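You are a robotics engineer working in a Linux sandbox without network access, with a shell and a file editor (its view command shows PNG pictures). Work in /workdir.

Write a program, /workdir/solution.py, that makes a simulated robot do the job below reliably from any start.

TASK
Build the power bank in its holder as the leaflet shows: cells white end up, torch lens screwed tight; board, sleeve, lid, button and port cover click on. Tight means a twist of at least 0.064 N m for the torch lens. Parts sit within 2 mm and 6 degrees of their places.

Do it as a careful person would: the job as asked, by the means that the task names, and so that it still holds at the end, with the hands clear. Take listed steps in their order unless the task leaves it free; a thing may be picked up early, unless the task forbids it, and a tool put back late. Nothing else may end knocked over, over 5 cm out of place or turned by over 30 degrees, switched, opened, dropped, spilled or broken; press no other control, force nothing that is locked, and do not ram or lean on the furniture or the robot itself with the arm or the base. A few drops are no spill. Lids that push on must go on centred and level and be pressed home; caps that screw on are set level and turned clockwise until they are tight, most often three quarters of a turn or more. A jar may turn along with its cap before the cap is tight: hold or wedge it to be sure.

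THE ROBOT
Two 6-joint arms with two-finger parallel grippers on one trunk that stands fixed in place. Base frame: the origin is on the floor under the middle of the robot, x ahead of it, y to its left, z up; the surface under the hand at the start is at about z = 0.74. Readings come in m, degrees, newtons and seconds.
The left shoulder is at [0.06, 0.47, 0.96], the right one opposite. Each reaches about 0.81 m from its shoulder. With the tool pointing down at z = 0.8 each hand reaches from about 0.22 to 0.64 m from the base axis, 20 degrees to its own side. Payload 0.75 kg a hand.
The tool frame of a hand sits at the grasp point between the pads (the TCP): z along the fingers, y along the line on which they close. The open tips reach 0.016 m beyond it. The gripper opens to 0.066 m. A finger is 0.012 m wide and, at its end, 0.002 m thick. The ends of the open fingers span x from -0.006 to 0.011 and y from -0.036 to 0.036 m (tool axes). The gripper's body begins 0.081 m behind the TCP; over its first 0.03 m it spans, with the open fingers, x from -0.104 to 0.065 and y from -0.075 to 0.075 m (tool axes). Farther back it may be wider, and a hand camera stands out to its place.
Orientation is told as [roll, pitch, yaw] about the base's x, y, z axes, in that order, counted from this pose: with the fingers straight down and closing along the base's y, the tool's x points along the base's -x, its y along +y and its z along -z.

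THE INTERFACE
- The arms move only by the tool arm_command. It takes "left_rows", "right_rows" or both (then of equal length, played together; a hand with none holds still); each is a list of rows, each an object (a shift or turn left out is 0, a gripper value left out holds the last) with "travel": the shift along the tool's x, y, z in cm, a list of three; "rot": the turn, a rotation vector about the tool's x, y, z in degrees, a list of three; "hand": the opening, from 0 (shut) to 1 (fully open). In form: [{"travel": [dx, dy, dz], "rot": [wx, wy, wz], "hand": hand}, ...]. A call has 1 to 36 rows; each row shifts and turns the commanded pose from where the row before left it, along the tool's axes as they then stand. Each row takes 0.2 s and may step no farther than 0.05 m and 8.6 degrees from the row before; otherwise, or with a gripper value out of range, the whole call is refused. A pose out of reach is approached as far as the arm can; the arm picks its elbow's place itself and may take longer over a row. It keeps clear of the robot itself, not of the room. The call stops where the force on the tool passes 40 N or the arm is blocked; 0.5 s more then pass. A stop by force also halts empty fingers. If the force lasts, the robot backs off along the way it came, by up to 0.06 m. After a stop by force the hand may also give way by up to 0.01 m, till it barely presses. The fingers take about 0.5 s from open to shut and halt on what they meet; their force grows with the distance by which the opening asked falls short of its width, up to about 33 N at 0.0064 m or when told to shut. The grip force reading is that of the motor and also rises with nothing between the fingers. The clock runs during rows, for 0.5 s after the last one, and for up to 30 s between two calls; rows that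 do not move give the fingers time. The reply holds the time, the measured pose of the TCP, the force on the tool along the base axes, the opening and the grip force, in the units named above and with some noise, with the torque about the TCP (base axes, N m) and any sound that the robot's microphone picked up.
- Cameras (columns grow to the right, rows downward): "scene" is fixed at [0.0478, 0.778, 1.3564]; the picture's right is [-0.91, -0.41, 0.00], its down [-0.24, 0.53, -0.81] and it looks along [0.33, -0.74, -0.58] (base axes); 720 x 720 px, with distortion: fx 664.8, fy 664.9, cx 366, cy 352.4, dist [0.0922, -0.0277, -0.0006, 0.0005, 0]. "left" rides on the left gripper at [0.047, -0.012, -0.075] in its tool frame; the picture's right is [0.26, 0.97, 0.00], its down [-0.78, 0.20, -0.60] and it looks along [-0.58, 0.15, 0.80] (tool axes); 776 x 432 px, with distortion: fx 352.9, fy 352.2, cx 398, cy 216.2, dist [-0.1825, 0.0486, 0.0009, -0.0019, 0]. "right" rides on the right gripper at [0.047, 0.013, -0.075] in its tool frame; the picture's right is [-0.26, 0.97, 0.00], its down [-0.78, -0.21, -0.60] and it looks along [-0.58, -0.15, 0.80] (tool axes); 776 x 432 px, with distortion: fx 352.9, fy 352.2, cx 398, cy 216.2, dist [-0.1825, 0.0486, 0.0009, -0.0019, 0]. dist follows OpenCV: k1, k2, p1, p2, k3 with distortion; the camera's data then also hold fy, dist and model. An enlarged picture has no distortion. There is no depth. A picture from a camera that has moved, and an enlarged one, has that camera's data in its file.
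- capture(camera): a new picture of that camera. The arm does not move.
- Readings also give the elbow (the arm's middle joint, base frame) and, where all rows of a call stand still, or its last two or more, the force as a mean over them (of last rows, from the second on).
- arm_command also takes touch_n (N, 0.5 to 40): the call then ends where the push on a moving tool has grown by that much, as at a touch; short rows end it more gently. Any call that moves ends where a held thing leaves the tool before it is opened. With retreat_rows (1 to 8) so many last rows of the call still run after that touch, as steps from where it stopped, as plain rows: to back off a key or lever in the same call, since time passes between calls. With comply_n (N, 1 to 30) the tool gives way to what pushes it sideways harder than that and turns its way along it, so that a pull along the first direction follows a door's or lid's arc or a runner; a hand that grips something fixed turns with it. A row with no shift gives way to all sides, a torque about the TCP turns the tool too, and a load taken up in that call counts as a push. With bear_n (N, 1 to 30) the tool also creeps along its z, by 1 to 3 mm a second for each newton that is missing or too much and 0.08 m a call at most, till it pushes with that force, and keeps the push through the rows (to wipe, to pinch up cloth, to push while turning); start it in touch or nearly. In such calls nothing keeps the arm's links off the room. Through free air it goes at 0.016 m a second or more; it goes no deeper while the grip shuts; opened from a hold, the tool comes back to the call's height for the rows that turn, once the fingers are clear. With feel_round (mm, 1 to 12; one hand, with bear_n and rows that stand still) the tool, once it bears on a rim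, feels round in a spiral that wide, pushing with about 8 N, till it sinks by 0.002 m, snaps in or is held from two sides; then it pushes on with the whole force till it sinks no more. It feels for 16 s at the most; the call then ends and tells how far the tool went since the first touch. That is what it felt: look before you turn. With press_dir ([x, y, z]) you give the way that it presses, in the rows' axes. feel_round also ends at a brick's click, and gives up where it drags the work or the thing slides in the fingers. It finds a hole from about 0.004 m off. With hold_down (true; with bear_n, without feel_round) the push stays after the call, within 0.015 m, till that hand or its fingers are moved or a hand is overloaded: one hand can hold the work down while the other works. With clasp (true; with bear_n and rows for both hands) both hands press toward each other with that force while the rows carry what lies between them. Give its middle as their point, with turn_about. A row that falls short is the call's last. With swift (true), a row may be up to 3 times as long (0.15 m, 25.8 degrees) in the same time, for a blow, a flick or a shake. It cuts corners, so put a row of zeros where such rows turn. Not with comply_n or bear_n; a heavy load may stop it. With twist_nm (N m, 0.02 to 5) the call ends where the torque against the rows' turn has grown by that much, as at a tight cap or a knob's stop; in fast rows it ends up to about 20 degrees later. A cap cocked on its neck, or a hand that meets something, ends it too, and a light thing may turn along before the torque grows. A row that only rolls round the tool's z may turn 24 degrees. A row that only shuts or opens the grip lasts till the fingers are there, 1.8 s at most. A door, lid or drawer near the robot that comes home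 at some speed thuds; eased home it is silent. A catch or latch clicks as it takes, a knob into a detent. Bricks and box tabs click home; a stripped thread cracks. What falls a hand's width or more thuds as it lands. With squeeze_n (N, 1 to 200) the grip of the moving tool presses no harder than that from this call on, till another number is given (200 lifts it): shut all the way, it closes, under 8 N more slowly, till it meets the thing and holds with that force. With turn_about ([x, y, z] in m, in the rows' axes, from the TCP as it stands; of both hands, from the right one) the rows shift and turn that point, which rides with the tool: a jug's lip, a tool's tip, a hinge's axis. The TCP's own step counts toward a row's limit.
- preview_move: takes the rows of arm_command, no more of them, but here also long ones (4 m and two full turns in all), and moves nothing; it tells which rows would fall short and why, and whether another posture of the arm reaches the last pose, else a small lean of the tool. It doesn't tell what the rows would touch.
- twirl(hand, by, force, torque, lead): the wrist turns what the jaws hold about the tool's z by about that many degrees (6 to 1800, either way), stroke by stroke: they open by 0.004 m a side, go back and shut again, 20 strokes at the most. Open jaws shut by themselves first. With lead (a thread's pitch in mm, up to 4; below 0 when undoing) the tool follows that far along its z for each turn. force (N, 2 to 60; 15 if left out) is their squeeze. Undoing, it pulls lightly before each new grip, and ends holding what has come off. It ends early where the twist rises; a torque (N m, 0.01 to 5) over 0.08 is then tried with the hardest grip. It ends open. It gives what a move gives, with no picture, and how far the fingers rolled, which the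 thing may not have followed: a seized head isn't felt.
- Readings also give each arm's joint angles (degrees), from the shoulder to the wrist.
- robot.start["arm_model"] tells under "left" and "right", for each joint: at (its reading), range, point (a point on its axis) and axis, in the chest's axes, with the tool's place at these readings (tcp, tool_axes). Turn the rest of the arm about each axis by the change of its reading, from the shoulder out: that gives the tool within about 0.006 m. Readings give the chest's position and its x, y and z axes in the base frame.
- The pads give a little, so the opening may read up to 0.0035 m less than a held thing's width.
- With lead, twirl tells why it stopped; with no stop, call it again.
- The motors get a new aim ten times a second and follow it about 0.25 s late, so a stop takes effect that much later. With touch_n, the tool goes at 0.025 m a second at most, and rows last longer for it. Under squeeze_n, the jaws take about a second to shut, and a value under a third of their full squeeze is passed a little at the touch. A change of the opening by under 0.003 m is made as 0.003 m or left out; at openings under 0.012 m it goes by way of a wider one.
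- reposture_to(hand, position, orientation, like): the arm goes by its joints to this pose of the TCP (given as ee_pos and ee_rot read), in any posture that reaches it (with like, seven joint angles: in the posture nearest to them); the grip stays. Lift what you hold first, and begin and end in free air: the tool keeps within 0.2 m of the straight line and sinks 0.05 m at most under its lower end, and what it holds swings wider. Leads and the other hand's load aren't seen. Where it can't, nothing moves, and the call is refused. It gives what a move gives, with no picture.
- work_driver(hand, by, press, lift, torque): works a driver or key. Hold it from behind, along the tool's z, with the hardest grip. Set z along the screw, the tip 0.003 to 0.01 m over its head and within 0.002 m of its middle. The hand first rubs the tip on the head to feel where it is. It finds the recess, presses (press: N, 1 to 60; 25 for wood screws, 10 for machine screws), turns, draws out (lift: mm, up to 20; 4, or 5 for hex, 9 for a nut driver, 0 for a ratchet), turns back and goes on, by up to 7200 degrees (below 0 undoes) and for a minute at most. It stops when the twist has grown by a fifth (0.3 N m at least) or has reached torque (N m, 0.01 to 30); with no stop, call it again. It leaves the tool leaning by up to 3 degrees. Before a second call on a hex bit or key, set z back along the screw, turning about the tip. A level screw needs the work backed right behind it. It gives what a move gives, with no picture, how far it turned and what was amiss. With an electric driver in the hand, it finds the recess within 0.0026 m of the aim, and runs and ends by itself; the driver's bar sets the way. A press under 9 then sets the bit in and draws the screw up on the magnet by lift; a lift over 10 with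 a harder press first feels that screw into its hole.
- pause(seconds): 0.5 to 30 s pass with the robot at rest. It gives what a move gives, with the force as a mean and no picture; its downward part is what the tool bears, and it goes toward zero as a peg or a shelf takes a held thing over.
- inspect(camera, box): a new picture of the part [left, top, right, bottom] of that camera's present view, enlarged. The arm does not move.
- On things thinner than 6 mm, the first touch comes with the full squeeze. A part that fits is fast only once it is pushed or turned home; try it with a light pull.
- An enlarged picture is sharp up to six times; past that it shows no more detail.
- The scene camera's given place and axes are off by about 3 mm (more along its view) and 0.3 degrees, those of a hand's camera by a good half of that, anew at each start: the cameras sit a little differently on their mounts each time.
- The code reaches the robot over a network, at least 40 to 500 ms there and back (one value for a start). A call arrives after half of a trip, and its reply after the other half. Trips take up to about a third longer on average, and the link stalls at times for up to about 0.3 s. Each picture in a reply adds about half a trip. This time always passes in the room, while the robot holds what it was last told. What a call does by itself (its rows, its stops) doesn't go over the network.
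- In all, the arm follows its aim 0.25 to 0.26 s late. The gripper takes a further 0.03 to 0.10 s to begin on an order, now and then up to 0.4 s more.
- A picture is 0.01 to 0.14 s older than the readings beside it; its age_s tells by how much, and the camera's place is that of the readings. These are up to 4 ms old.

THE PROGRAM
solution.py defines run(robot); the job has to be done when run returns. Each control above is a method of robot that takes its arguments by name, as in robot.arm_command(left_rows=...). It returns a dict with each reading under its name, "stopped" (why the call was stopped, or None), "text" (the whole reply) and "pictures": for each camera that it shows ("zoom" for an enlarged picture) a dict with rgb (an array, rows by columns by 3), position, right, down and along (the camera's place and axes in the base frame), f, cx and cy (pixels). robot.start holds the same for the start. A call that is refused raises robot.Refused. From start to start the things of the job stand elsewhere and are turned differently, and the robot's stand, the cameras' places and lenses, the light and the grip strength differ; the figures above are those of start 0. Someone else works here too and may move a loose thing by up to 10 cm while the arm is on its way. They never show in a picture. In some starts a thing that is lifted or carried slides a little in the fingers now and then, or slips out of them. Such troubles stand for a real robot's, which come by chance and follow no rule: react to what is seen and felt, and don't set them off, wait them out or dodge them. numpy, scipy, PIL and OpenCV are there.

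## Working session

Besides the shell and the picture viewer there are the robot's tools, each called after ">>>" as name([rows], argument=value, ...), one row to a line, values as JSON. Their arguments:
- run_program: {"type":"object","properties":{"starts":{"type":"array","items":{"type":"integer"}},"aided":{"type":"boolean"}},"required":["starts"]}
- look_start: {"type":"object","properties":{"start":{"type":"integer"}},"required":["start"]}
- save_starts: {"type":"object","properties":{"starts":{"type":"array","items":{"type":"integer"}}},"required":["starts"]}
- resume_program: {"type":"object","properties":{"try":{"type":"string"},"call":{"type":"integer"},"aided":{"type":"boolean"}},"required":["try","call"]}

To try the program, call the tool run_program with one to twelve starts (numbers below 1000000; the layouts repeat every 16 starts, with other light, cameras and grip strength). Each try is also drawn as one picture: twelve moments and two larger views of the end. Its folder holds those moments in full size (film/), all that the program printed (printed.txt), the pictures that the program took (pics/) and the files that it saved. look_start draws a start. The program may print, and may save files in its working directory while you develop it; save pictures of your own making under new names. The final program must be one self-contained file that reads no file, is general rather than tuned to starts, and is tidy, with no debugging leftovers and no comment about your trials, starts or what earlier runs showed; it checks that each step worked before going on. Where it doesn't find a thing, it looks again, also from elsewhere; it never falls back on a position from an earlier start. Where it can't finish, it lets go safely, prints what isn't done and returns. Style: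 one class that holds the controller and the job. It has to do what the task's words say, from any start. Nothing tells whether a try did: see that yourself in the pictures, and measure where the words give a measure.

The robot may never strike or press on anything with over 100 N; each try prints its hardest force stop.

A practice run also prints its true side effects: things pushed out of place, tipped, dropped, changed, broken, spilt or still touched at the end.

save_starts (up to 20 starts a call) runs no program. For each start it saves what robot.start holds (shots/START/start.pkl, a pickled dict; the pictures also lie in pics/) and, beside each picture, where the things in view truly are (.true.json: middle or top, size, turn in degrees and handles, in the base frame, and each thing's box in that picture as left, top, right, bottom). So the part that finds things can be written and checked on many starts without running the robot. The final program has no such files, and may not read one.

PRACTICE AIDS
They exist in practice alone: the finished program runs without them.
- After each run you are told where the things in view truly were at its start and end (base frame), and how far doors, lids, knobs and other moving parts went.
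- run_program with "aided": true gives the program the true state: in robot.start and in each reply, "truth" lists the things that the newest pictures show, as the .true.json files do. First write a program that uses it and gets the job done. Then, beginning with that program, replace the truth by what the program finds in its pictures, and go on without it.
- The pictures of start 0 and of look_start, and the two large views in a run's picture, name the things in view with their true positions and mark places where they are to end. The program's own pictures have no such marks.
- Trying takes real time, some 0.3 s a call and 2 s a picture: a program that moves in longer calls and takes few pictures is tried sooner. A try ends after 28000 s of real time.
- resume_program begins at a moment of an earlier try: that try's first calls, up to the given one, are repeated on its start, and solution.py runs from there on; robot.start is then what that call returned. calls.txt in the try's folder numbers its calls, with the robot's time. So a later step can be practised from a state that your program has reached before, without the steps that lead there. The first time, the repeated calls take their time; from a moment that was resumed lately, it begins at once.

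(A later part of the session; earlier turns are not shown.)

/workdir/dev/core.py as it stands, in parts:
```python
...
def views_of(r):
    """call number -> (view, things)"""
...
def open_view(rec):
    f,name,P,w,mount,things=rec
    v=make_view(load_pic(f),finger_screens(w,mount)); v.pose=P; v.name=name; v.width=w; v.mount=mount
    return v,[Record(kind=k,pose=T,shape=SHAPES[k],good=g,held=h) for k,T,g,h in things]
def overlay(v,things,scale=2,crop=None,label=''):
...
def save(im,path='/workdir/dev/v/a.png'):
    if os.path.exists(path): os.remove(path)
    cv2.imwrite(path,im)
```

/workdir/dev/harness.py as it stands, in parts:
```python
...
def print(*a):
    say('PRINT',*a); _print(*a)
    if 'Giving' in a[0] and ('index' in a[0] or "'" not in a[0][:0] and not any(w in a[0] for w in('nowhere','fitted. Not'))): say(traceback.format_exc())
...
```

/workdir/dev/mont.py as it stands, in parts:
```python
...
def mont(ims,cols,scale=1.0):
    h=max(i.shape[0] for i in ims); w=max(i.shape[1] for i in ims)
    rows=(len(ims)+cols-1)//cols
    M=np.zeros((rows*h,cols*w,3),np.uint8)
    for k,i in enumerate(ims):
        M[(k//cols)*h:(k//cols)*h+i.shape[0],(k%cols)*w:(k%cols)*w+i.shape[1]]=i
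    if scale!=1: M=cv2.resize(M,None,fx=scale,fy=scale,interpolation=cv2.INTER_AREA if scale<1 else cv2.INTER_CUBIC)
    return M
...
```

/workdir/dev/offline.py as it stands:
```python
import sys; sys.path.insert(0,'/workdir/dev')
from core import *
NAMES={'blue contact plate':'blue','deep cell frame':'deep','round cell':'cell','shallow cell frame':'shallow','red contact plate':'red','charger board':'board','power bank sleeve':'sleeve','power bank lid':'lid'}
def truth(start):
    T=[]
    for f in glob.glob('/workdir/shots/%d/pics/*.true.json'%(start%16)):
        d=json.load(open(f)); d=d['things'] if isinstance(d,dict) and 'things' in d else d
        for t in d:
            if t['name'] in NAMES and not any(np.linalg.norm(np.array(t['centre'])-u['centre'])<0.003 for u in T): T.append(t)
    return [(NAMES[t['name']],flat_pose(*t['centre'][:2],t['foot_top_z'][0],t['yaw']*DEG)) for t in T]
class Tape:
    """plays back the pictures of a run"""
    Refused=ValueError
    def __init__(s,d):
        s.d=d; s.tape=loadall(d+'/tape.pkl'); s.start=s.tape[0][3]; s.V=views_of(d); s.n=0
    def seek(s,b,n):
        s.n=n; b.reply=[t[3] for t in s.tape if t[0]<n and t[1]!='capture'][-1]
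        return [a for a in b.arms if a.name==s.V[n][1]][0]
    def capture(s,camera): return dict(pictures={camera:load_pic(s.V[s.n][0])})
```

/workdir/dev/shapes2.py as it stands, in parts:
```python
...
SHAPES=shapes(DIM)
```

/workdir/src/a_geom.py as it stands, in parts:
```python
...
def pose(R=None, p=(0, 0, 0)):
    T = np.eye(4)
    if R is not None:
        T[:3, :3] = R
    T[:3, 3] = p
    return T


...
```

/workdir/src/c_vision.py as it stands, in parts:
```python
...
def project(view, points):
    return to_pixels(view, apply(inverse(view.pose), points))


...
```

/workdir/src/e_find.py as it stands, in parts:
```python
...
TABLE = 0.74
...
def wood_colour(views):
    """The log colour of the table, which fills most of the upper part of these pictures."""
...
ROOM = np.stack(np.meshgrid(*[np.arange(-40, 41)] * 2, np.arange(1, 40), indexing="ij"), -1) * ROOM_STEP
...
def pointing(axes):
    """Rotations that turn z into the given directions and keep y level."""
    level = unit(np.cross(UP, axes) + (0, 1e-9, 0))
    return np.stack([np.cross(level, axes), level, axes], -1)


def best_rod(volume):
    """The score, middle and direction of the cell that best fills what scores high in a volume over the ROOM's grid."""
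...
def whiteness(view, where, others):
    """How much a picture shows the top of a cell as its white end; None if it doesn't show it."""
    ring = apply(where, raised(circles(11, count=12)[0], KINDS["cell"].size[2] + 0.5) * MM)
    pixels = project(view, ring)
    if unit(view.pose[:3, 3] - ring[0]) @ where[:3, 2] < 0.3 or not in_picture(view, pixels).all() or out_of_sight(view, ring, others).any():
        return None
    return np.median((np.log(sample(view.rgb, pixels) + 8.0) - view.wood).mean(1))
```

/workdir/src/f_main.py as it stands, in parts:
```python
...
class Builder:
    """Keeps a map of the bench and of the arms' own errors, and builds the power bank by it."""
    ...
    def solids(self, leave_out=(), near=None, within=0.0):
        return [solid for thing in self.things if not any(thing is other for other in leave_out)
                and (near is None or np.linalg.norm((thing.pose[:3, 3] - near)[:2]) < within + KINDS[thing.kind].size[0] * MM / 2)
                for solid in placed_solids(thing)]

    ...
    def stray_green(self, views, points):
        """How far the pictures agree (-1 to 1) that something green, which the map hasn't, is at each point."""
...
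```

```bash
cd /workdir; cat > dev/f1.py <<'E'
import sys,time; sys.path.insert(0,'/workdir/dev')
from core import *
ims=[]
for run,ns,near in (('runs/026_start18',(138,140,142),(0.502,0.207)),('runs/021_start29',(244,246,248),(0.456,0.35))):
    V=views_of(run); views=[open_view(V[n])[0] for n in ns]; things=open_view(V[ns[-1]])[1]
    wood=wood_colour([open_view(V[n])[0] for n in list(V)[:11]])
    b=Builder.__new__(Builder); b.things=things; b.place_view=lambda v:None
    for v in views: v.wood=wood
    c=time.process_time(); origin=np.r_[near,TABLE]
    vol=b.stray_green(views,ROOM.reshape(-1,3)+origin).reshape(ROOM.shape[:3]); c1=time.process_time()
    score,mid,axis=best_rod(vol); print(run,score,(mid+origin)*1000,axis,'cpu',c1-c,time.process_time()-c1)
    ends=[pose(pointing(w),origin+mid-w*0.0325) for w in (axis,-axis)]
    print([[whiteness(v,e,b.solids()) for v in views] for e in ends])
    print('known',[whiteness(v,t.pose,b.solids([t])) for v in views for t in things if t.kind=='cell'][:12])
    t=Record(kind='cell',pose=ends[0],shape=SHAPES['cell'])
    for v in views:
        u=project(v,mid+origin).astype(int); x0=int(np.clip(u[0]-70,0,776-140)); y0=int(np.clip(u[1]-55,0,432-110))
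        ims.append(overlay(v,[t],3,(x0,y0,x0+140,y0+110)))
save(mont(ims,3))
E
python3 dev/f1.py; (for s in 0 1 2 3 4 5 6 7; do python3 dev/p1.py $s; done > /tmp/pa 2>&1 &  for s in 8 9 10 11 12 13 14 15; do python3 dev/p1.py $s; done > /tmp/pb 2>&1; wait); cat /tmp/pa /tmp/pb | cut -c1-260
```

```text
runs/026_start18 0.5125510692497229 [460.82 201.61 754.86] [-0.92 -0.3   0.24] cpu 5.528016604 0.32078577600000013
[[None, np.float64(-0.12521109904832337), None], [None, None, None]]
known [None, np.float64(0.6590278239102023), None, np.float64(0.6794450284227366), np.float64(0.6172539042988829), np.float64(0.7002526184534064), np.float64(0.6921886321673985), None, None, None, None, np.float64(0.6975285168566983)]
runs/021_start29 0.5114132463335018 [457.81 372.63 784.55] [0.18 0.29 0.94] cpu 5.477112035 0.30074555100000033
[[np.float64(-0.11622410147629156), np.float64(-0.08578364707981137), np.float64(-0.23775177065134895)], [None, None, None]]
known [None, np.float64(0.7590844489603203), None, None, None, None, np.float64(0.6971507088764031), None, None, None, None, None]
0 blu L-8/2|dee L0/1|sha R40/5|red L-24/4|boa R-40/7|sle R-16/8 L0/0|lid R40/5|len L0/0|cov L0/2|but L0/1 cpu 12
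1 blu L16/3|dee L16/1|sha R-16/10 L16/1|red R-16/10 L16/2|boa R8/7sle R40/17* L16/1|sle R24/10 L16/1|lid R24/10 L-16/2|len L-8/1|cov L24/3|but L16/2 cpu 26
2 blu L-8/2|dee L8/0|sha R32/3|red R32/3|boa R0/9 L0/1|sle R32/3|lid R32/3|len L0/0|cov L0/1|but L0/1 cpu 15
3 blu R32/4|dee L-8/1|sha R32/2|red R32/3|boa R-32/8|sle R32/3|lid R32/2|len L0/0|cov L16/3|but L0/2 cpu 13
4 blu R32/4|dee L-24/4|sha R32/2|red R32/3|boa R-24/22* L32/2|sle R32/3|lid R32/3|len L16/2|cov L40/5|but L24/3 cpu 11
5 blu L-8/2|dee L0/1|sha R24/10 L0/0|red L32/4|boa L16/15* L0/1|sle R-32/10 L-8/1|lid R24/10 L0/1|len L0/0|cov L8/3|but L0/1 cpu 20
6 blu L-8/3|dee L0/1|sha R40/6|red R48/6|boa R40/6|sle R-8/14* L-8/1|lid R40/5|len L0/0|cov L16/3|but L0/1 cpu 12
7 blu NONE|dee L-32/7c7|sha R-8/16 L40/7|red R-8/14 L40/6|boa R24/21* L40/7|sle R-8/14 L48/6|lid R-8/15 L40/7|len L32/3|cov L8/16 R48/9|but NONE cpu 28
8 blu R-8/2|dee R-8/1|sha R16/1|red R-8/1|boa R-8/1|sle R16/1|lid R16/1|len L24/2|cov L40/6|but L24/3 cpu 10
9 blu L-8/2|dee L0/0|sha R40/5|red R40/6|boa R-8/9 L8/1|sle R40/5|lid R40/4|len L0/0|cov L16/3|but L0/1 cpu 12
10 blu L24/5|dee L24/4|sha R32/12 L32/2|red R32/14 L24/3|boa R48/21* L32/3|sle R-32/13 L32/3|lid R32/13 L32/3|len L16/2|cov L32/4|but L24/3 cpu 17
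11 blu L24/4|dee L16/2|sha R32/12 L24/2|red R40/13 L24/2|boa L-40/6|sle R48/14 L24/2|lid R40/13 L24/2|len L-8/1|cov L24/4|but L16/2 cpu 13
12 blu L-8/2|dee L0/1|sha R40/4|red R40/6|boa R40/9|sle R-16/15* L-8/1|lid R40/4|len L0/0|cov L16/3|but L0/1 cpu 15
13 blu L0/1|dee L8/0|sha R-48/8|red L0/1|boa L-8/2|sle R-16/9 L8/0|lid R40/5|len L0/0|cov L0/1|but L0/1 cpu 16
14 blu L-8/2|dee L8/0|sha R24/2|red R24/3|boa R24/2|sle R24/2|lid R24/2|len L0/0|cov L0/2|but L0/1 cpu 12
15 blu L-32/7|dee L24/3|sha R40/4|red R40/6|boa R16/19* L32/3|sle R48/4|lid R40/4|len L16/2|cov L40/5|but L24/3 cpu 11
```

View /workdir/dev/v/a.png

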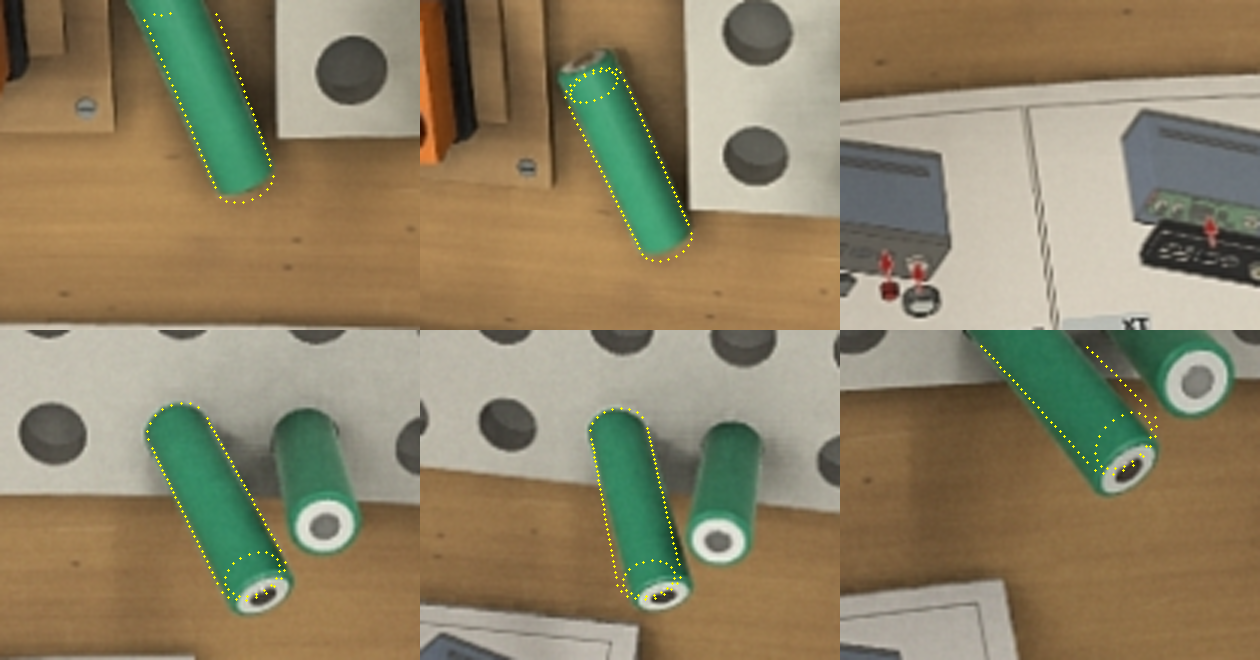

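```bash
cd /workdir; ls; wc -l src/*.py dev/shapes2.py dev/harness.py; ls runs | tail -20
```

```text
__pycache__
dev
mk.sh
old
pics
runs
shots
solution.py
src
start0
   202 src/a_geom.py
   100 src/b_shapes.py
   279 src/c_vision.py
   140 src/d_parts.py
   150 src/e_find.py
   541 src/f_main.py
   558 src/g_job.py
    43 dev/shapes2.py
    93 dev/harness.py
  2106 total
023_start18
024_start18
025_start18
025_start19
026_start16
026_start18
026_start29
026_start30
027_start32
027_start33
027_start34
027_start35
027_start36
027_start37
027_start38
027_start39
027_start40
027_start41
027_start42
027_start45
```

```bash
cd /workdir; cat src/g_job.py
```

```text
    # ------------------------------------------------------------ planning

    def gaps(self, T, opening, solids):
        """How far the fingers and the gripper's body stay from the solids and the table, as shares of what they need."""
        fingers, body = apply(T, finger_points(opening)), apply(T, BODY_POINTS)
        return np.array([min(clearance(fingers, solids), fingers[:, 2].min() - TABLE + 0.005) / 0.0015,
                         min(clearance(body, solids), body[:, 2].min() - TABLE) / 0.006])

    def stance_cost(self, arm, T, opening, solids, rise):
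        """What it costs to stand at T and rise from there; infinite where the arm can't or would touch something."""
        q = joints_for(arm.shoulder, T)
        if wrist_of(T)[0] < 0.2 or abs(q[3]) > 75 * DEG or not 12 * DEG < q[4] < 118 * DEG or abs(q[5]) > 167 * DEG:
            return np.inf
        spare = min(self.spare(arm, T), self.spare(arm, shifted(T, rise * UP)))
        if spare < SPARE or (gaps := self.gaps(T, opening, solids)).min() < 1:
            return np.inf
        return reach_cost(spare) + np.sum(3 / gaps ** 2) + 0.1 * q[5] ** 2 + (T[2, 1] / 0.2) ** 2

    def obstacles(self, near, *leave_out):
        return self.solids(leave_out, near[:3, 3], 0.22) + self.fixtures

    def stances(self, arm, part, task=None, ignore=()):
        """For each grip, the cost and pose of the best stance where a task lets go of the part, or else where it stands."""
        where, rise = part.pose, 0.02
        if task:
            where, rise = shifted(self.canted(task), max(task.leave, 0) * UP), task.top + 0.008 - max(task.leave, 0)
        solids = self.obstacles(where, part, *ignore)
        found = []
        for grip, holds in zip(grips_of(part.kind), holds_of(part.kind)):
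            tools = where @ holds
            tools = tools[(spare_reach(arm.shoulder, wrist_of(tools)) > 0) & upright_enough(tools[:, 2])]
            if task and task.base and not grip.precise:
                tools = []
            costs = [self.stance_cost(arm, T, grip.opening, solids, rise) for T in tools]
            found.append((min(costs), tools[np.argmin(costs)]) if costs else (np.inf, None))
        return found

    def best_carry(self, arm, part, task, starts, ends):
        """The cheapest grip with which one arm takes the part from the one set of stances to the other."""
        grips = grips_of(part.kind)
        costs = [grip.cost + start[0] + end[0] + 1.5 * sum(c.arm is arm and c.grip is grip for c in self.failures)
                 for grip, start, end in zip(grips, starts, ends)]
        best = int(np.argmin(costs))
        return Record(cost=costs[best], arm=arm, part=part, task=task, grip=grips[best], pick=starts[best][1], place=ends[best][1])

    def free_spots(self, part):
        """The poses in which a part could be put on the bare table, in the middle of the bench."""
        length, width, height = KINDS[part.kind].size
        if KINDS[part.kind].turns != ROUND:
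            return self.free_places(part, length, width, np.arange(0, 360 / KINDS[part.kind].turns, 15))
        spots = self.free_places(part, length + 10, width + 10, [0])
        if part.kind == "cell" and fallen(part):
            spots += [spot @ LYING for spot in self.free_places(part, height + 10, width + 25, np.arange(0, 360, 30))]
        return spots

    def free_places(self, part, length, width, yaws):
        front = self.all_of("holder")[0].pose[0, 3] - 0.21
        rim = raised(oblong(length + 16, width + 16, -0.8, step=8)[0], 0) * MM
        area = np.vstack([rim * share for share in (1, 0.65, 0.3)])
        spots = np.array([flat_pose(x, y, TABLE, yaw * DEG)
                          for x in front + np.arange(0.03, 0.3, 0.02) for y in np.arange(-0.34, 0.41, 0.02) for yaw in yaws])
        cells = np.round((np.einsum("sij,pj->spi", spots[:, :2, :3], area) + spots[:, None, :2, 3] - PLAN[0, 0]) / PLAN_STEP).astype(int)
        return [spot for spot in spots[self.bare[cells[..., 0], cells[..., 1]].all(1)]
                if clearance(apply(spot, area) + 0.005 * UP, self.solids([part], spot[:3, 3], 0.09) + self.fixtures) > 0.002]

    def relay(self, part, starts, ends=None, limit=np.inf, ignore=(), keep_clear=None):
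        """The first half of the cheapest way by a stop on the table, with the cost of the whole; None if it passes the limit."""
        best, spots, grips, holds = None, np.array(self.free_spots(part)), grips_of(part.kind), holds_of(part.kind)
        if not len(spots):
            return None
        ends = ends or [[(0.0, None)] * len(grips)] * 2
        wrists = np.einsum("sij,gtj->sgti", spots[:, :3, :3], wrist_of(holds)) + spots[:, None, None, :3, 3]
        usable = upright_enough(np.einsum("sj,gtjk->sgtk", spots[:, 2, :3], holds[..., :3, :3])) & (wrists[..., 0] > 0.2)
        reach = [reach_cost(np.where(usable, spare_reach(arm.shoulder, wrists), 0).max(-1) - 0.005) + [grip.cost for grip in grips]
                 for arm in self.arms]
        first, second = (np.array([(r + [cost for cost, _ in each]).min(1) for r, each in zip(reach, stances)]) for stances in (starts, ends))
        hopes = first.min(0) + second.min(0) + RELAY_COST
        if keep_clear is not None:
            hopes[np.linalg.norm(spots[:, None, :2, 3] - keep_clear[:, :2], axis=-1).min(1) < KINDS[part.kind].size[0] * MM / 2 + 0.03] = np.inf
        for tried in range(40):
            index = hopes.argmin()
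            if hopes[index] + 1 >= limit or (best and tried >= 10):
                break
            giver, taker = first[:, index].argmin(), second[:, index].argmin()
            task = Record(base=None, offset=spots[index], **vars(RECIPES["table"]))
            there = {k: self.stances(self.arms[k], part, task, ignore) for k in {giver, taker}}
            carry = self.best_carry(self.arms[giver], part, task, starts[giver], there[giver])
            carry.then = self.best_carry(self.arms[taker], part, task, there[taker], ends[taker])
            carry.cost += RELAY_COST + carry.then.cost
            if carry.cost < limit:
                best, limit = carry, carry.cost
            alike = (spots[:, :3, :3] * spots[index, :3, :3]).sum((1, 2)) > 2.8
            hopes[alike & (np.linalg.norm(spots[:, :2, 3] - spots[index, :2, 3], axis=1) < 0.03)] = np.inf
        return best

    def cheapest(self, part, task, ignore=()):
        """The best first carry toward a part's place, direct or by a stop on the table."""
        starts = [self.stances(arm, part, None, ignore) for arm in self.arms]
        ends = [self.stances(arm, part, task, ignore) for arm in self.arms]
        direct = min((self.best_carry(arm, part, task, *pair) for arm, *pair in zip(self.arms, starts, ends)), key=lambda c: c.cost)
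        direct.then = direct
        if direct.cost < RELAY_COST + 1:
            return direct
        carry = self.relay(part, starts, ends, direct.cost, ignore) or direct
        if carry.cost == np.inf and part.kind == "cell" and fallen(part):
            anywhere = [[(0.0 if grip.precise else np.inf, None) for grip in grips_of(part.kind)]] * 2
            return self.relay(part, starts, anywhere, np.inf, ignore) or direct
        return carry

    def plan(self, part, task):
        """The next carry that helps a part to its place: of the part itself, or of one that stands in its way; None if there is none."""
        carries = [self.cheapest(part, Record(**vars(task) | {"cant": cant * DEG})) for cant in task.cants]
        carry = carries[np.argmin([each.cost + 0.6 * cant for each, cant in zip(carries, task.cants)])]
        if carry.cost < np.inf:
            return carry
        loose = [thing for thing in self.things if thing.kind not in ("holder", "rack") and not thing.built and thing is not part]
        wish = self.cheapest(part, task, loose)
        if wish.cost < np.inf:
            needs = [(T, each.grip.opening) for T, each in ((wish.pick, wish), (wish.then.place, wish.then)) if T is not None]
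            keep_clear = np.vstack([apply(T, np.vstack([finger_points(opening), BODY_POINTS])) for T, opening in needs])
            gaps = [min(self.gaps(T, opening, placed_solids(thing)).min() for T, opening in needs) for thing in loose]
            for thing in [loose[k] for k in np.argsort(gaps) if gaps[k] < 1]:
                if carry := self.relay(thing, [self.stances(arm, thing) for arm in self.arms], keep_clear=keep_clear):
                    return carry
        return None

    # ------------------------------------------------------------ picking

    def attach(self, arm, part, grip):
        part.in_hand = inverse(self.tool(arm)) @ part.pose
        part.in_hand[1, 3] -= apply(part.in_hand, grip.middle)[1]
        arm.held, arm.grip = part, grip
        self.forget(part.slot, spread_of((1.5, 1, 1.5), (1.5, 3, 2)))

    def detach(self, arm):
        part = arm.held
        part.in_hand = arm.held = None
        self.forget(part.slot, DROPS[0])
        return part

    def approach(self, arm, goal, opening=None):
        """Goes to a pose by way of a look from above it; goal gives that pose as the map has it."""
        self.make_room(arm)
        room = TABLE + 0.085 - apply(goal(), self.outline_points(arm, FULL_OPENING))[:, 2].min()
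        self.travel(arm, self.in_reach(arm, shifted(goal(), max(room, 0) * UP)), opening)
        self.look(arm)
        if room > 0.01:
            self.slide(arm, goal())
            self.look(arm)

    def confirm(self, arm, thing):
        """Makes sure that the last picture showed a thing, looking again from a little higher if it didn't."""
        if not (thing.seen and thing.seen.good):
            self.rise(arm, 0.02)
            self.look(arm)
        if not (thing.seen and thing.seen.good):
            raise RuntimeError(f"the {thing.kind} isn't where it should be")

    def rehearse(self, carry):
        """Looks at a part's place with the empty hand, as the part will hide it."""
        solids = self.obstacles(carry.place)
        for back in np.arange(0.01, 0.1, 0.005):
            T = shifted(carry.place, back * (UP - carry.place[:3, 2]) / 2)
            if self.gaps(T, FULL_OPENING, solids)[0] > 7:
                break
        hold = inverse(self.goal(carry.task)) @ T
        self.approach(carry.arm, lambda: self.goal(carry.task) @ hold, FULL_OPENING)

    def grasp(self, arm, part, grip, goal, **options):
        """Shuts the fingers on a part at a pose of the tool."""
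        slack = (1.7, grip.leeway, 1.3, 1.8)
        if not self.steer(arm, goal, slack, tries=12) and np.abs(self.miss(arm, goal, TIP_MIDDLE) / slack_scale(slack)).max() > 3:
            raise RuntimeError(f"the fingers don't get round the {part.kind}")
        self.set_fingers(arm, 0, **options)
        if abs(self.reply[arm.name + "_width"] + 0.0012 - grip.width) > 0.003:
            self.set_fingers(arm, grip.opening, squeeze_n=200)
            raise RuntimeError(f"the fingers missed the {part.kind}")
        self.attach(arm, part, grip)

    def pick(self, carry):
        arm, part = carry.arm, carry.part
        hold = inverse(part.pose) @ carry.pick

        def above(height):
            return shifted(likest(part.kind, part.pose, hold, carry.pick), height * UP)

        self.approach(arm, lambda: above(0.035), carry.grip.opening)
        self.confirm(arm, part)
        self.slide(arm, above(0.006))
        self.look(arm)
        self.grasp(arm, part, carry.grip, above(0))
        self.rise(arm, 0.035)
        self.look(arm)
        self.confirm(arm, part)

    # ------------------------------------------------------------ placing

    def goal(self, task):
        """The pose at which a task's part is to end: level over its base, or as given on the table."""
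        if not task.base:
            return task.offset
        entry = task.base.pose @ shifted(task.offset, task.top * UP)
        return flat_pose(*(entry[:3, 3] - task.top * UP), yaw_of(entry))

    def canted(self, task):
        """A task's goal, tilted about the edge that is next to the robot."""
        return nudged(self.goal(task), np.array([0, 0, 0.022 * np.sin(task.cant), 0, -task.cant, 0]))

    def within(self, part, task, slack):
        """Whether a part stands at its goal within the slack."""
        miss = difference(part.pose, likest(part.kind, self.goal(task), np.eye(4), part.pose))
        return np.abs(miss / slack_scale(slack)).max() < 1

    def above(self, carry, height):
        """The tool's pose that holds the part so high over its goal."""
        return likest(carry.part.kind, shifted(self.canted(carry.task), height * UP), inverse(carry.part.in_hand), carry.place)

    def height(self, carry):
        """How far the part stands above its goal."""
        return carry.part.pose[2, 3] - self.canted(carry.task)[2, 3]

    def hover(self, carry, height):
        """Takes a look with the held part at a height above its goal."""
        self.slide(carry.arm, self.above(carry, height), 0.006)
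        self.look(carry.arm)

    def land(self, carry, height, attempt=0, depth=0.004):
        """Sets the held part down on what it meets at a height above its goal, farther round with each attempt; gives its miss."""
        arm, point = carry.arm, carry.part.in_hand[:3, 3]
        goal = shifted(self.above(carry, height), rot_z(2.4 * attempt)[:, 0] * 0.3 * MM * np.sqrt(max(attempt - 2, 0)))
        self.tap(arm, goal, point, depth)
        return self.miss(arm, goal, point) * LEVEL

    def lower(self, carry, to):
        """Lowers the held part step by step to a height above its goal; tells whether nothing stood in its way."""
        arm, point, stalls = carry.arm, carry.part.in_hand[:3, 3], 0
        while (height := self.height(carry)) > to + 0.002 and stalls < 2:
            goal = self.above(carry, max(height - 0.006, to - 0.002))
            self.slide(arm, goal, 0.003)
            stalls = stalls + 1 if self.height(carry) > height - 0.002 else 0
            if not stalls:
                self.correct(arm, self.miss(arm, goal, point), point)
        return stalls < 2

    def enter(self, carry, rim, depth):
        """Works the held part past a rim and on down to a depth, both as heights above its goal."""
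        for attempt in range(36):
            if attempt % 6 == 0:
                self.hover(carry, rim + 0.006)
            miss = self.land(carry, rim, attempt)
            if self.height(carry) > rim - SUNK:
                self.correct(carry.arm, miss, carry.part.in_hand[:3, 3])
            elif self.lower(carry, depth):
                return
            else:
                self.hover(carry, rim + 0.006)
        raise RuntimeError(f"the {carry.part.kind} doesn't go in")

    def centre(self, carry, height):
        """Sets the held part down again and again till it stands right over its goal."""
        for attempt in range(30):
            if attempt % 6 == 0:
                self.hover(carry, height + 0.006)
            miss = self.land(carry, height)
            if np.abs(miss / slack_scale(carry.task.slack)).max() < 1 + attempt / 20:
                return
            self.correct(carry.arm, miss, carry.part.in_hand[:3, 3])
        raise RuntimeError(f"the {carry.part.kind} can't be centred")

    def engage(self, carry, beside, inside):
        """Sets the held part down again and again till it is in a close fit, and pushes it home if it snaps."""
        arm, task, pushed = carry.arm, carry.task, True
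        for attempt in range(30):
            if pushed or attempt % 5 == 0:
                self.hover(carry, beside + 0.006)
            point, gate = carry.part.in_hand[:3, 3], (beside + inside) / 2 + min(attempt, 14) * 0.1 * MM
            miss = self.land(carry, beside, max(attempt - 4, 0), 0.006)
            off = np.abs(miss / slack_scale(task.slack)).max()
            pushed = off < 1.2 and self.height(carry) > gate
            if pushed:
                self.push(arm, 9, point)
            if off < 3.5 and self.height(carry) < gate:
                pushed = True
                self.push(arm, task.force, point)
                if not task.force or self.height(carry) < inside + (0.5 + 0.1 * attempt) * MM:
                    return
            if self.snapped:
                return
            self.correct(arm, miss, point)
        raise RuntimeError(f"the {carry.part.kind} doesn't go on")

    def push(self, arm, force, point):
        """Presses straight down on a point, harder step by step, till something snaps in or the point slides aside."""
        q, start = self.joints(arm), apply(self.tool(arm), point)
        strain = jacobian(arm.shoulder, q, apply(self.reading(arm), point))[:3].T @ -UP / STIFFNESS
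        for level in np.arange(force % 6 + 6, force + 1, 6):
            drive = np.clip(2 * level * strain / looseness(arm.shoulder, q)[1], -1, 1) * (1 - SHOULDER / 2)
            if (self.snapped or self.send(arm, [self.aim_for(arm, q + level * strain, drive)] * 3)
                    or np.linalg.norm((apply(self.tool(arm), point) - start)[:2]) > 0.003):
                break
        self.send(arm, [self.aim_for(arm, self.joints(arm))] * 2)
        for thing in self.things:
            if thing.built:
                self.loosen(thing, spread_of(0.3, 0.3))

    def place(self, carry):
        """Brings the held part to its goal and lets go of it."""
        arm, part, task = carry.arm, carry.part, carry.task
        self.approach(arm, lambda: self.above(carry, task.top + 0.015))
        self.confirm(arm, part)
        for rim, depth in zip(task.rims, [rim + 0.005 for rim in task.rims[1:]] + [task.leave if task.seat is None else task.seat[0] + 0.005]):
            self.enter(carry, rim, depth)
        if task.seat is not None and task.seat[0] > task.seat[1]:
            self.engage(carry, *task.seat)
        elif task.seat is not None:
            self.centre(carry, task.seat[0])
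        elif not task.rims:
            self.hover(carry, task.leave + 0.004)
            self.steer(arm, self.above(carry, task.leave), task.slack, part.in_hand[:3, 3], 20)
        self.release(arm, task, 0.03)
        self.look(arm)
        if part.kind != "cell" or not task.base:
            self.confirm(arm, part)

    def release(self, arm, task, rise):
        """Lets go and rises; the map then has the part at its goal, about as surely as what it stands on."""
        self.set_fingers(arm, arm.grip.opening - 0.002, squeeze_n=200)
        part = self.detach(arm)
        part.pose = self.goal(task)
        self.forget(part.slot, 0)
        if task.base:
            L = lever(task.base.pose[:3, 3], part.pose[:3, 3])
            self.spread[part.slot, :] = L @ self.spread[task.base.slot, :]
            self.spread[:, part.slot] = self.spread[:, task.base.slot] @ L.T
        self.loosen(part, spread_of((1.5, 1.5, 2), (1.5, 1.5, 1.5)))
        self.rise(arm, rise)

    # ------------------------------------------------------------ finishing off

    def touch(self, part, spot):
        """Sets shut fingertips down on a spot of a part; gives the arm, and the point of its tool that touches."""
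        solids = self.obstacles(part.pose, part)

        def point(R):
            return TIP_MIDDLE - (TIP_HALF_WIDTH * np.clip(R[2, 0] / 0.1, -1, 1), 0, 0)

        def above(R, height):
            return pose(R, apply(part.pose, spot) + height * UP - R @ point(R))

        options = [(self.stance_cost(arm, above(R, 0.002), 0, solids, 0.02) + (lean / 16) ** 2, arm, R) for arm in self.arms
                   for lean in LEANS for R in [rot_z(yaw * DEG) @ DOWN @ rot_y(lean * DEG) for yaw in range(0, 360, 15)]]
        cost, arm, R = min(options, key=lambda option: option[0])
        if cost == np.inf:
            raise RuntimeError(f"no hand can touch the {part.kind}")
        self.approach(arm, lambda: above(R, 0.025), 0.03)
        self.slide(arm, above(R, 0.01), 0.006, opening=0)
        self.steer(arm, above(R, 0.005), (1, 1.5, 2, 3), point(R))
        self.tap(arm, above(R, 0), point(R), depth=0.004)
        return arm, point(R)

    def look_again(self, arm, part):
        """Lifts the fingertips off a part and sees where that now stands."""
        self.rise(arm, 0.03)
        self.set_fingers(arm, 0.05)
        self.loosen(part, spread_of((1.5, 1.5, 3), (3, 3, 1.5)))
        self.look(arm)
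        self.confirm(arm, part)

    def press(self, part, task):
        """Presses a part home with the shut fingers."""
        arm, point = self.touch(part, task.spot)
        self.push(arm, task.force, point)
        self.look_again(arm, part)

    def drag(self, part, spot, by):
        """Draws a part along under the shut fingers."""
        arm, _ = self.touch(part, spot)
        self.slide(arm, shifted(self.tool(arm), by - 0.005 * UP), 0.002)
        self.look_again(arm, part)

    def coax(self, part, task):
        """Draws a plate off the rim on which it has caught, by the spot that is farthest from its place."""
        goal = likest(part.kind, self.goal(task), np.eye(4), part.pose)
        spots = grid_points((0, -32, 32), (0, -9, 9), KINDS[part.kind].size[2])
        misses = apply(goal, spots) - apply(part.pose, spots)
        worst = np.argmax(np.linalg.norm(misses, axis=1) - 0.03 * np.linalg.norm(spots, axis=1))
        downhill = part.pose[:3, 2] * (1, 1, 0)
        self.drag(part, spots[worst], misses[worst] * (1.5, 1.5, 0) + 0.006 * downhill / max(np.linalg.norm(downhill), 0.05))

    def best_stroke(self, part):
        """The arm, the grip and the pose to begin at, for the longest stroke that turns a round part."""
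        solids = self.obstacles(part.pose, part)
        strokes = []
        for arm in self.arms:
            for grip, holds in zip(grips_of(part.kind), holds_of(part.kind)):
                tools = flat_pose(*part.pose[:3, 3]) @ holds[::-1]
                costs = np.array([self.stance_cost(arm, T, grip.opening, solids, 0.008) for T in tools])
                for first, T in enumerate(tools):
                    worst = np.maximum.accumulate(np.roll(costs, -first)[:9])
                    strokes.append((min(worst[1:] + grip.cost - np.arange(8) * 1.5), arm, grip, T))
        return min(strokes, key=lambda stroke: stroke[0])[1:]

    def stroke(self, arm, task):
        """Turns the held part clockwise as far as the arm can; gives the angle, and whether the twist ended it."""
        part, start, axis = arm.held, self.tool(arm), self.goal(task)[:3, 3]
        solids = self.obstacles(part.pose, part)
        centred = likest(part.kind, flat_pose(*axis[:2], part.pose[2, 3]), inverse(part.in_hand), start)
        path = []
        for angle in np.arange(1, 25) * -5 * DEG:
            T = pose(None, axis) @ flat_pose(0, 0, 0, angle) @ pose(None, -axis) @ centred
            if path and self.stance_cost(arm, shifted(T, 0.003 * UP), arm.grip.opening, solids, 0.005) == np.inf:
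                break
            path.append(shifted(T, -0.002 * UP))
        stopped = self.follow(arm, path, twist_nm=TWIST)
        return -difference(self.tool(arm), start)[5], stopped

    def screw(self, part, task):
        """Turns a part on its neck, stroke by stroke, till the twist stops two strokes in a row; tells whether it did."""
        arm, grip, start = self.best_stroke(part)
        hold = inverse(flat_pose(*part.pose[:3, 3])) @ start

        def above(height):
            goal = self.goal(task)[:3, 3]
            return flat_pose(*goal[:2], goal[2] + np.clip(part.pose[2, 3] - goal[2], 0, task.seat[1]) + height) @ hold

        self.approach(arm, lambda: above(0.02), grip.opening)
        turned, stops = 0.0, 0
        for _ in range(40):
            self.grasp(arm, part, grip, above(0), squeeze_n=SCREW_SQUEEZE * max(1, turned / (900 * DEG)))
            angle, stopped = self.stroke(arm, task)
            self.release(arm, task, 0.02)
            turned, stops = turned + angle, stops + 1 if stopped else 0
            if stops >= 2 and angle < 30 * DEG:
                return True
            self.follow(arm, self.way(arm, self.tool(arm), above(0.02)), grip.opening)
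            self.look(arm)
            if turned > 1600 * DEG or not self.within(part, task, ON_SEAT):
                break
        return False

    def secure(self, part, task):
        """Finishes off a part if it stands at its place; tells whether it is now as it should be."""
        if part.kind == "lens":
            return self.within(part, task, ON_SEAT) and self.screw(part, task)
        if task.force:
            for _ in range(2):
                if not self.snapped and task.spot is not None and self.within(part, task, ON_SEAT):
                    self.press(part, task)
            return self.snapped and self.within(part, task, NEAR)
        for _ in range(6):
            if part.kind == "blue" and self.within(part, task, NEAR) and not self.within(part, task, HOME):
                self.coax(part, task)
        return self.within(part, task, CELL_HOME if part.kind == "cell" else HOME)

    # ------------------------------------------------------------ the job

    def free_hands(self):
        """Puts what a hand still holds on the table, and lifts both hands clear."""
        for arm in self.arms:
            try:
                if part := arm.held:
                    self.rise(arm, max(TABLE + 0.115 - part.pose[2, 3], 0.01), 0.006)
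                    starts = [[(0.0 if other is arm and grip is arm.grip else np.inf, None) for grip in grips_of(part.kind)] for other in self.arms]
                    if carry := self.relay(part, starts):
                        self.place(carry)
            except RuntimeError as trouble:
                print(f"While putting it aside: {trouble}.")
            if arm.held:
                self.slide(arm, shifted(self.tool(arm), self.settled(arm.held)[:3, 3] - arm.held.pose[:3, 3]), 0.006, opening=0)
                self.set_fingers(arm, arm.grip.opening, squeeze_n=200)
                self.detach(arm)
            if self.tool(arm)[2, 3] < TABLE + 0.15:
                self.rise(arm, 0.035)

    def settled(self, part):
        """Where a part would come to rest if it sank straight down."""
        points, solids, drop = apply(part.pose, hull_points(part.kind)), self.solids([part]), 0.0
        while points[:, 2].min() - drop > TABLE + MM and clearance(points - drop * UP, solids) > -0.5 * MM:
            drop += MM
        return shifted(part.pose, -drop * UP)

    def loose_parts(self, kind, task):
        """The parts of a kind that are still to be fitted, the nearest first and those that have fallen beside the holder last."""
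        while all(thing.built for thing in self.all_of(kind)):
            self.search(kind)
        goal = self.goal(task)[:3, 3]

        def order(thing):
            distance = np.linalg.norm((middle_of(kind, thing.pose) - goal)[:2])
            return fallen(thing) and distance > 0.07, distance

        return sorted((thing for thing in self.all_of(kind) if not thing.built), key=order)

    def install(self, kind, base, at):
        """Takes one step after another, by where the map has the part, till that is in its place."""
        task = Record(base=self.all_of(base)[0], offset=pose(None, np.array(at) * MM), **vars(RECIPES[kind]))
        self.snapped, self.failures, rehearsed, troubles = False, [], kind == "cell", 0
        for _ in range(20):
            parts = self.loose_parts(kind, task)
            part, carry = parts[0], None
            try:
                self.watched = [part, task.base]
                if self.secure(part, task):
                    part.built = True
                    return
                carry = next(filter(None, (self.plan(each, task) for each in parts)), None)
                if not carry:
                    raise RuntimeError(f"no hand can bring the {kind} to its place")
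                part = carry.part
                self.watched = [part, task.base]
                if carry.task.base and not rehearsed:
                    self.rehearse(carry)
                    rehearsed = True
                else:
                    self.pick(carry)
                    self.snapped = False
                    self.place(carry)
            except RuntimeError as trouble:
                print(f"Trying again: {trouble}.")
                self.failures += [carry] if carry else []
                self.free_hands()
                if (troubles := troubles + 1) > 5:
                    break
                self.remove(part)
                self.search(part.kind, self.settled(part))
        raise LookupError(f"the {kind} couldn't be fitted")

    def build(self):
        steps = list(STEPS)
        try:
            for arm in self.arms:
                self.anchor(arm)
            self.survey(SIGNS)
            if self.missing("holder"):
                self.search("holder")
            holder = self.all_of("holder")[0]
            holder.pose = holder.pose @ flat_pose(0, 0, 0, np.pi * (holder.pose[1, 0] > 0))
            while steps:
                self.install(*steps[0])
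                self.cover_up(steps.pop(0)[0])
            print("The power bank is built.")
        except LookupError as trouble:
            print(f"Giving up: {trouble}. Not fitted: {', '.join(step[0] for step in steps)}.")
            self.free_hands()
        for arm in self.arms:
            self.park(arm)

    def cover_up(self, kind):
        """Drops from the map what the part that has just been fitted hides."""
        if kind == "sleeve":
            self.things = [thing for thing in self.things if not thing.built or thing.kind == "sleeve"]
        elif kind == "lid":
            sleeve = self.all_of("sleeve")[0]
            sleeve.shape = [piece for piece in sleeve.shape if piece.kind == "solid"]


def run(robot):
    Builder(robot).build()
```

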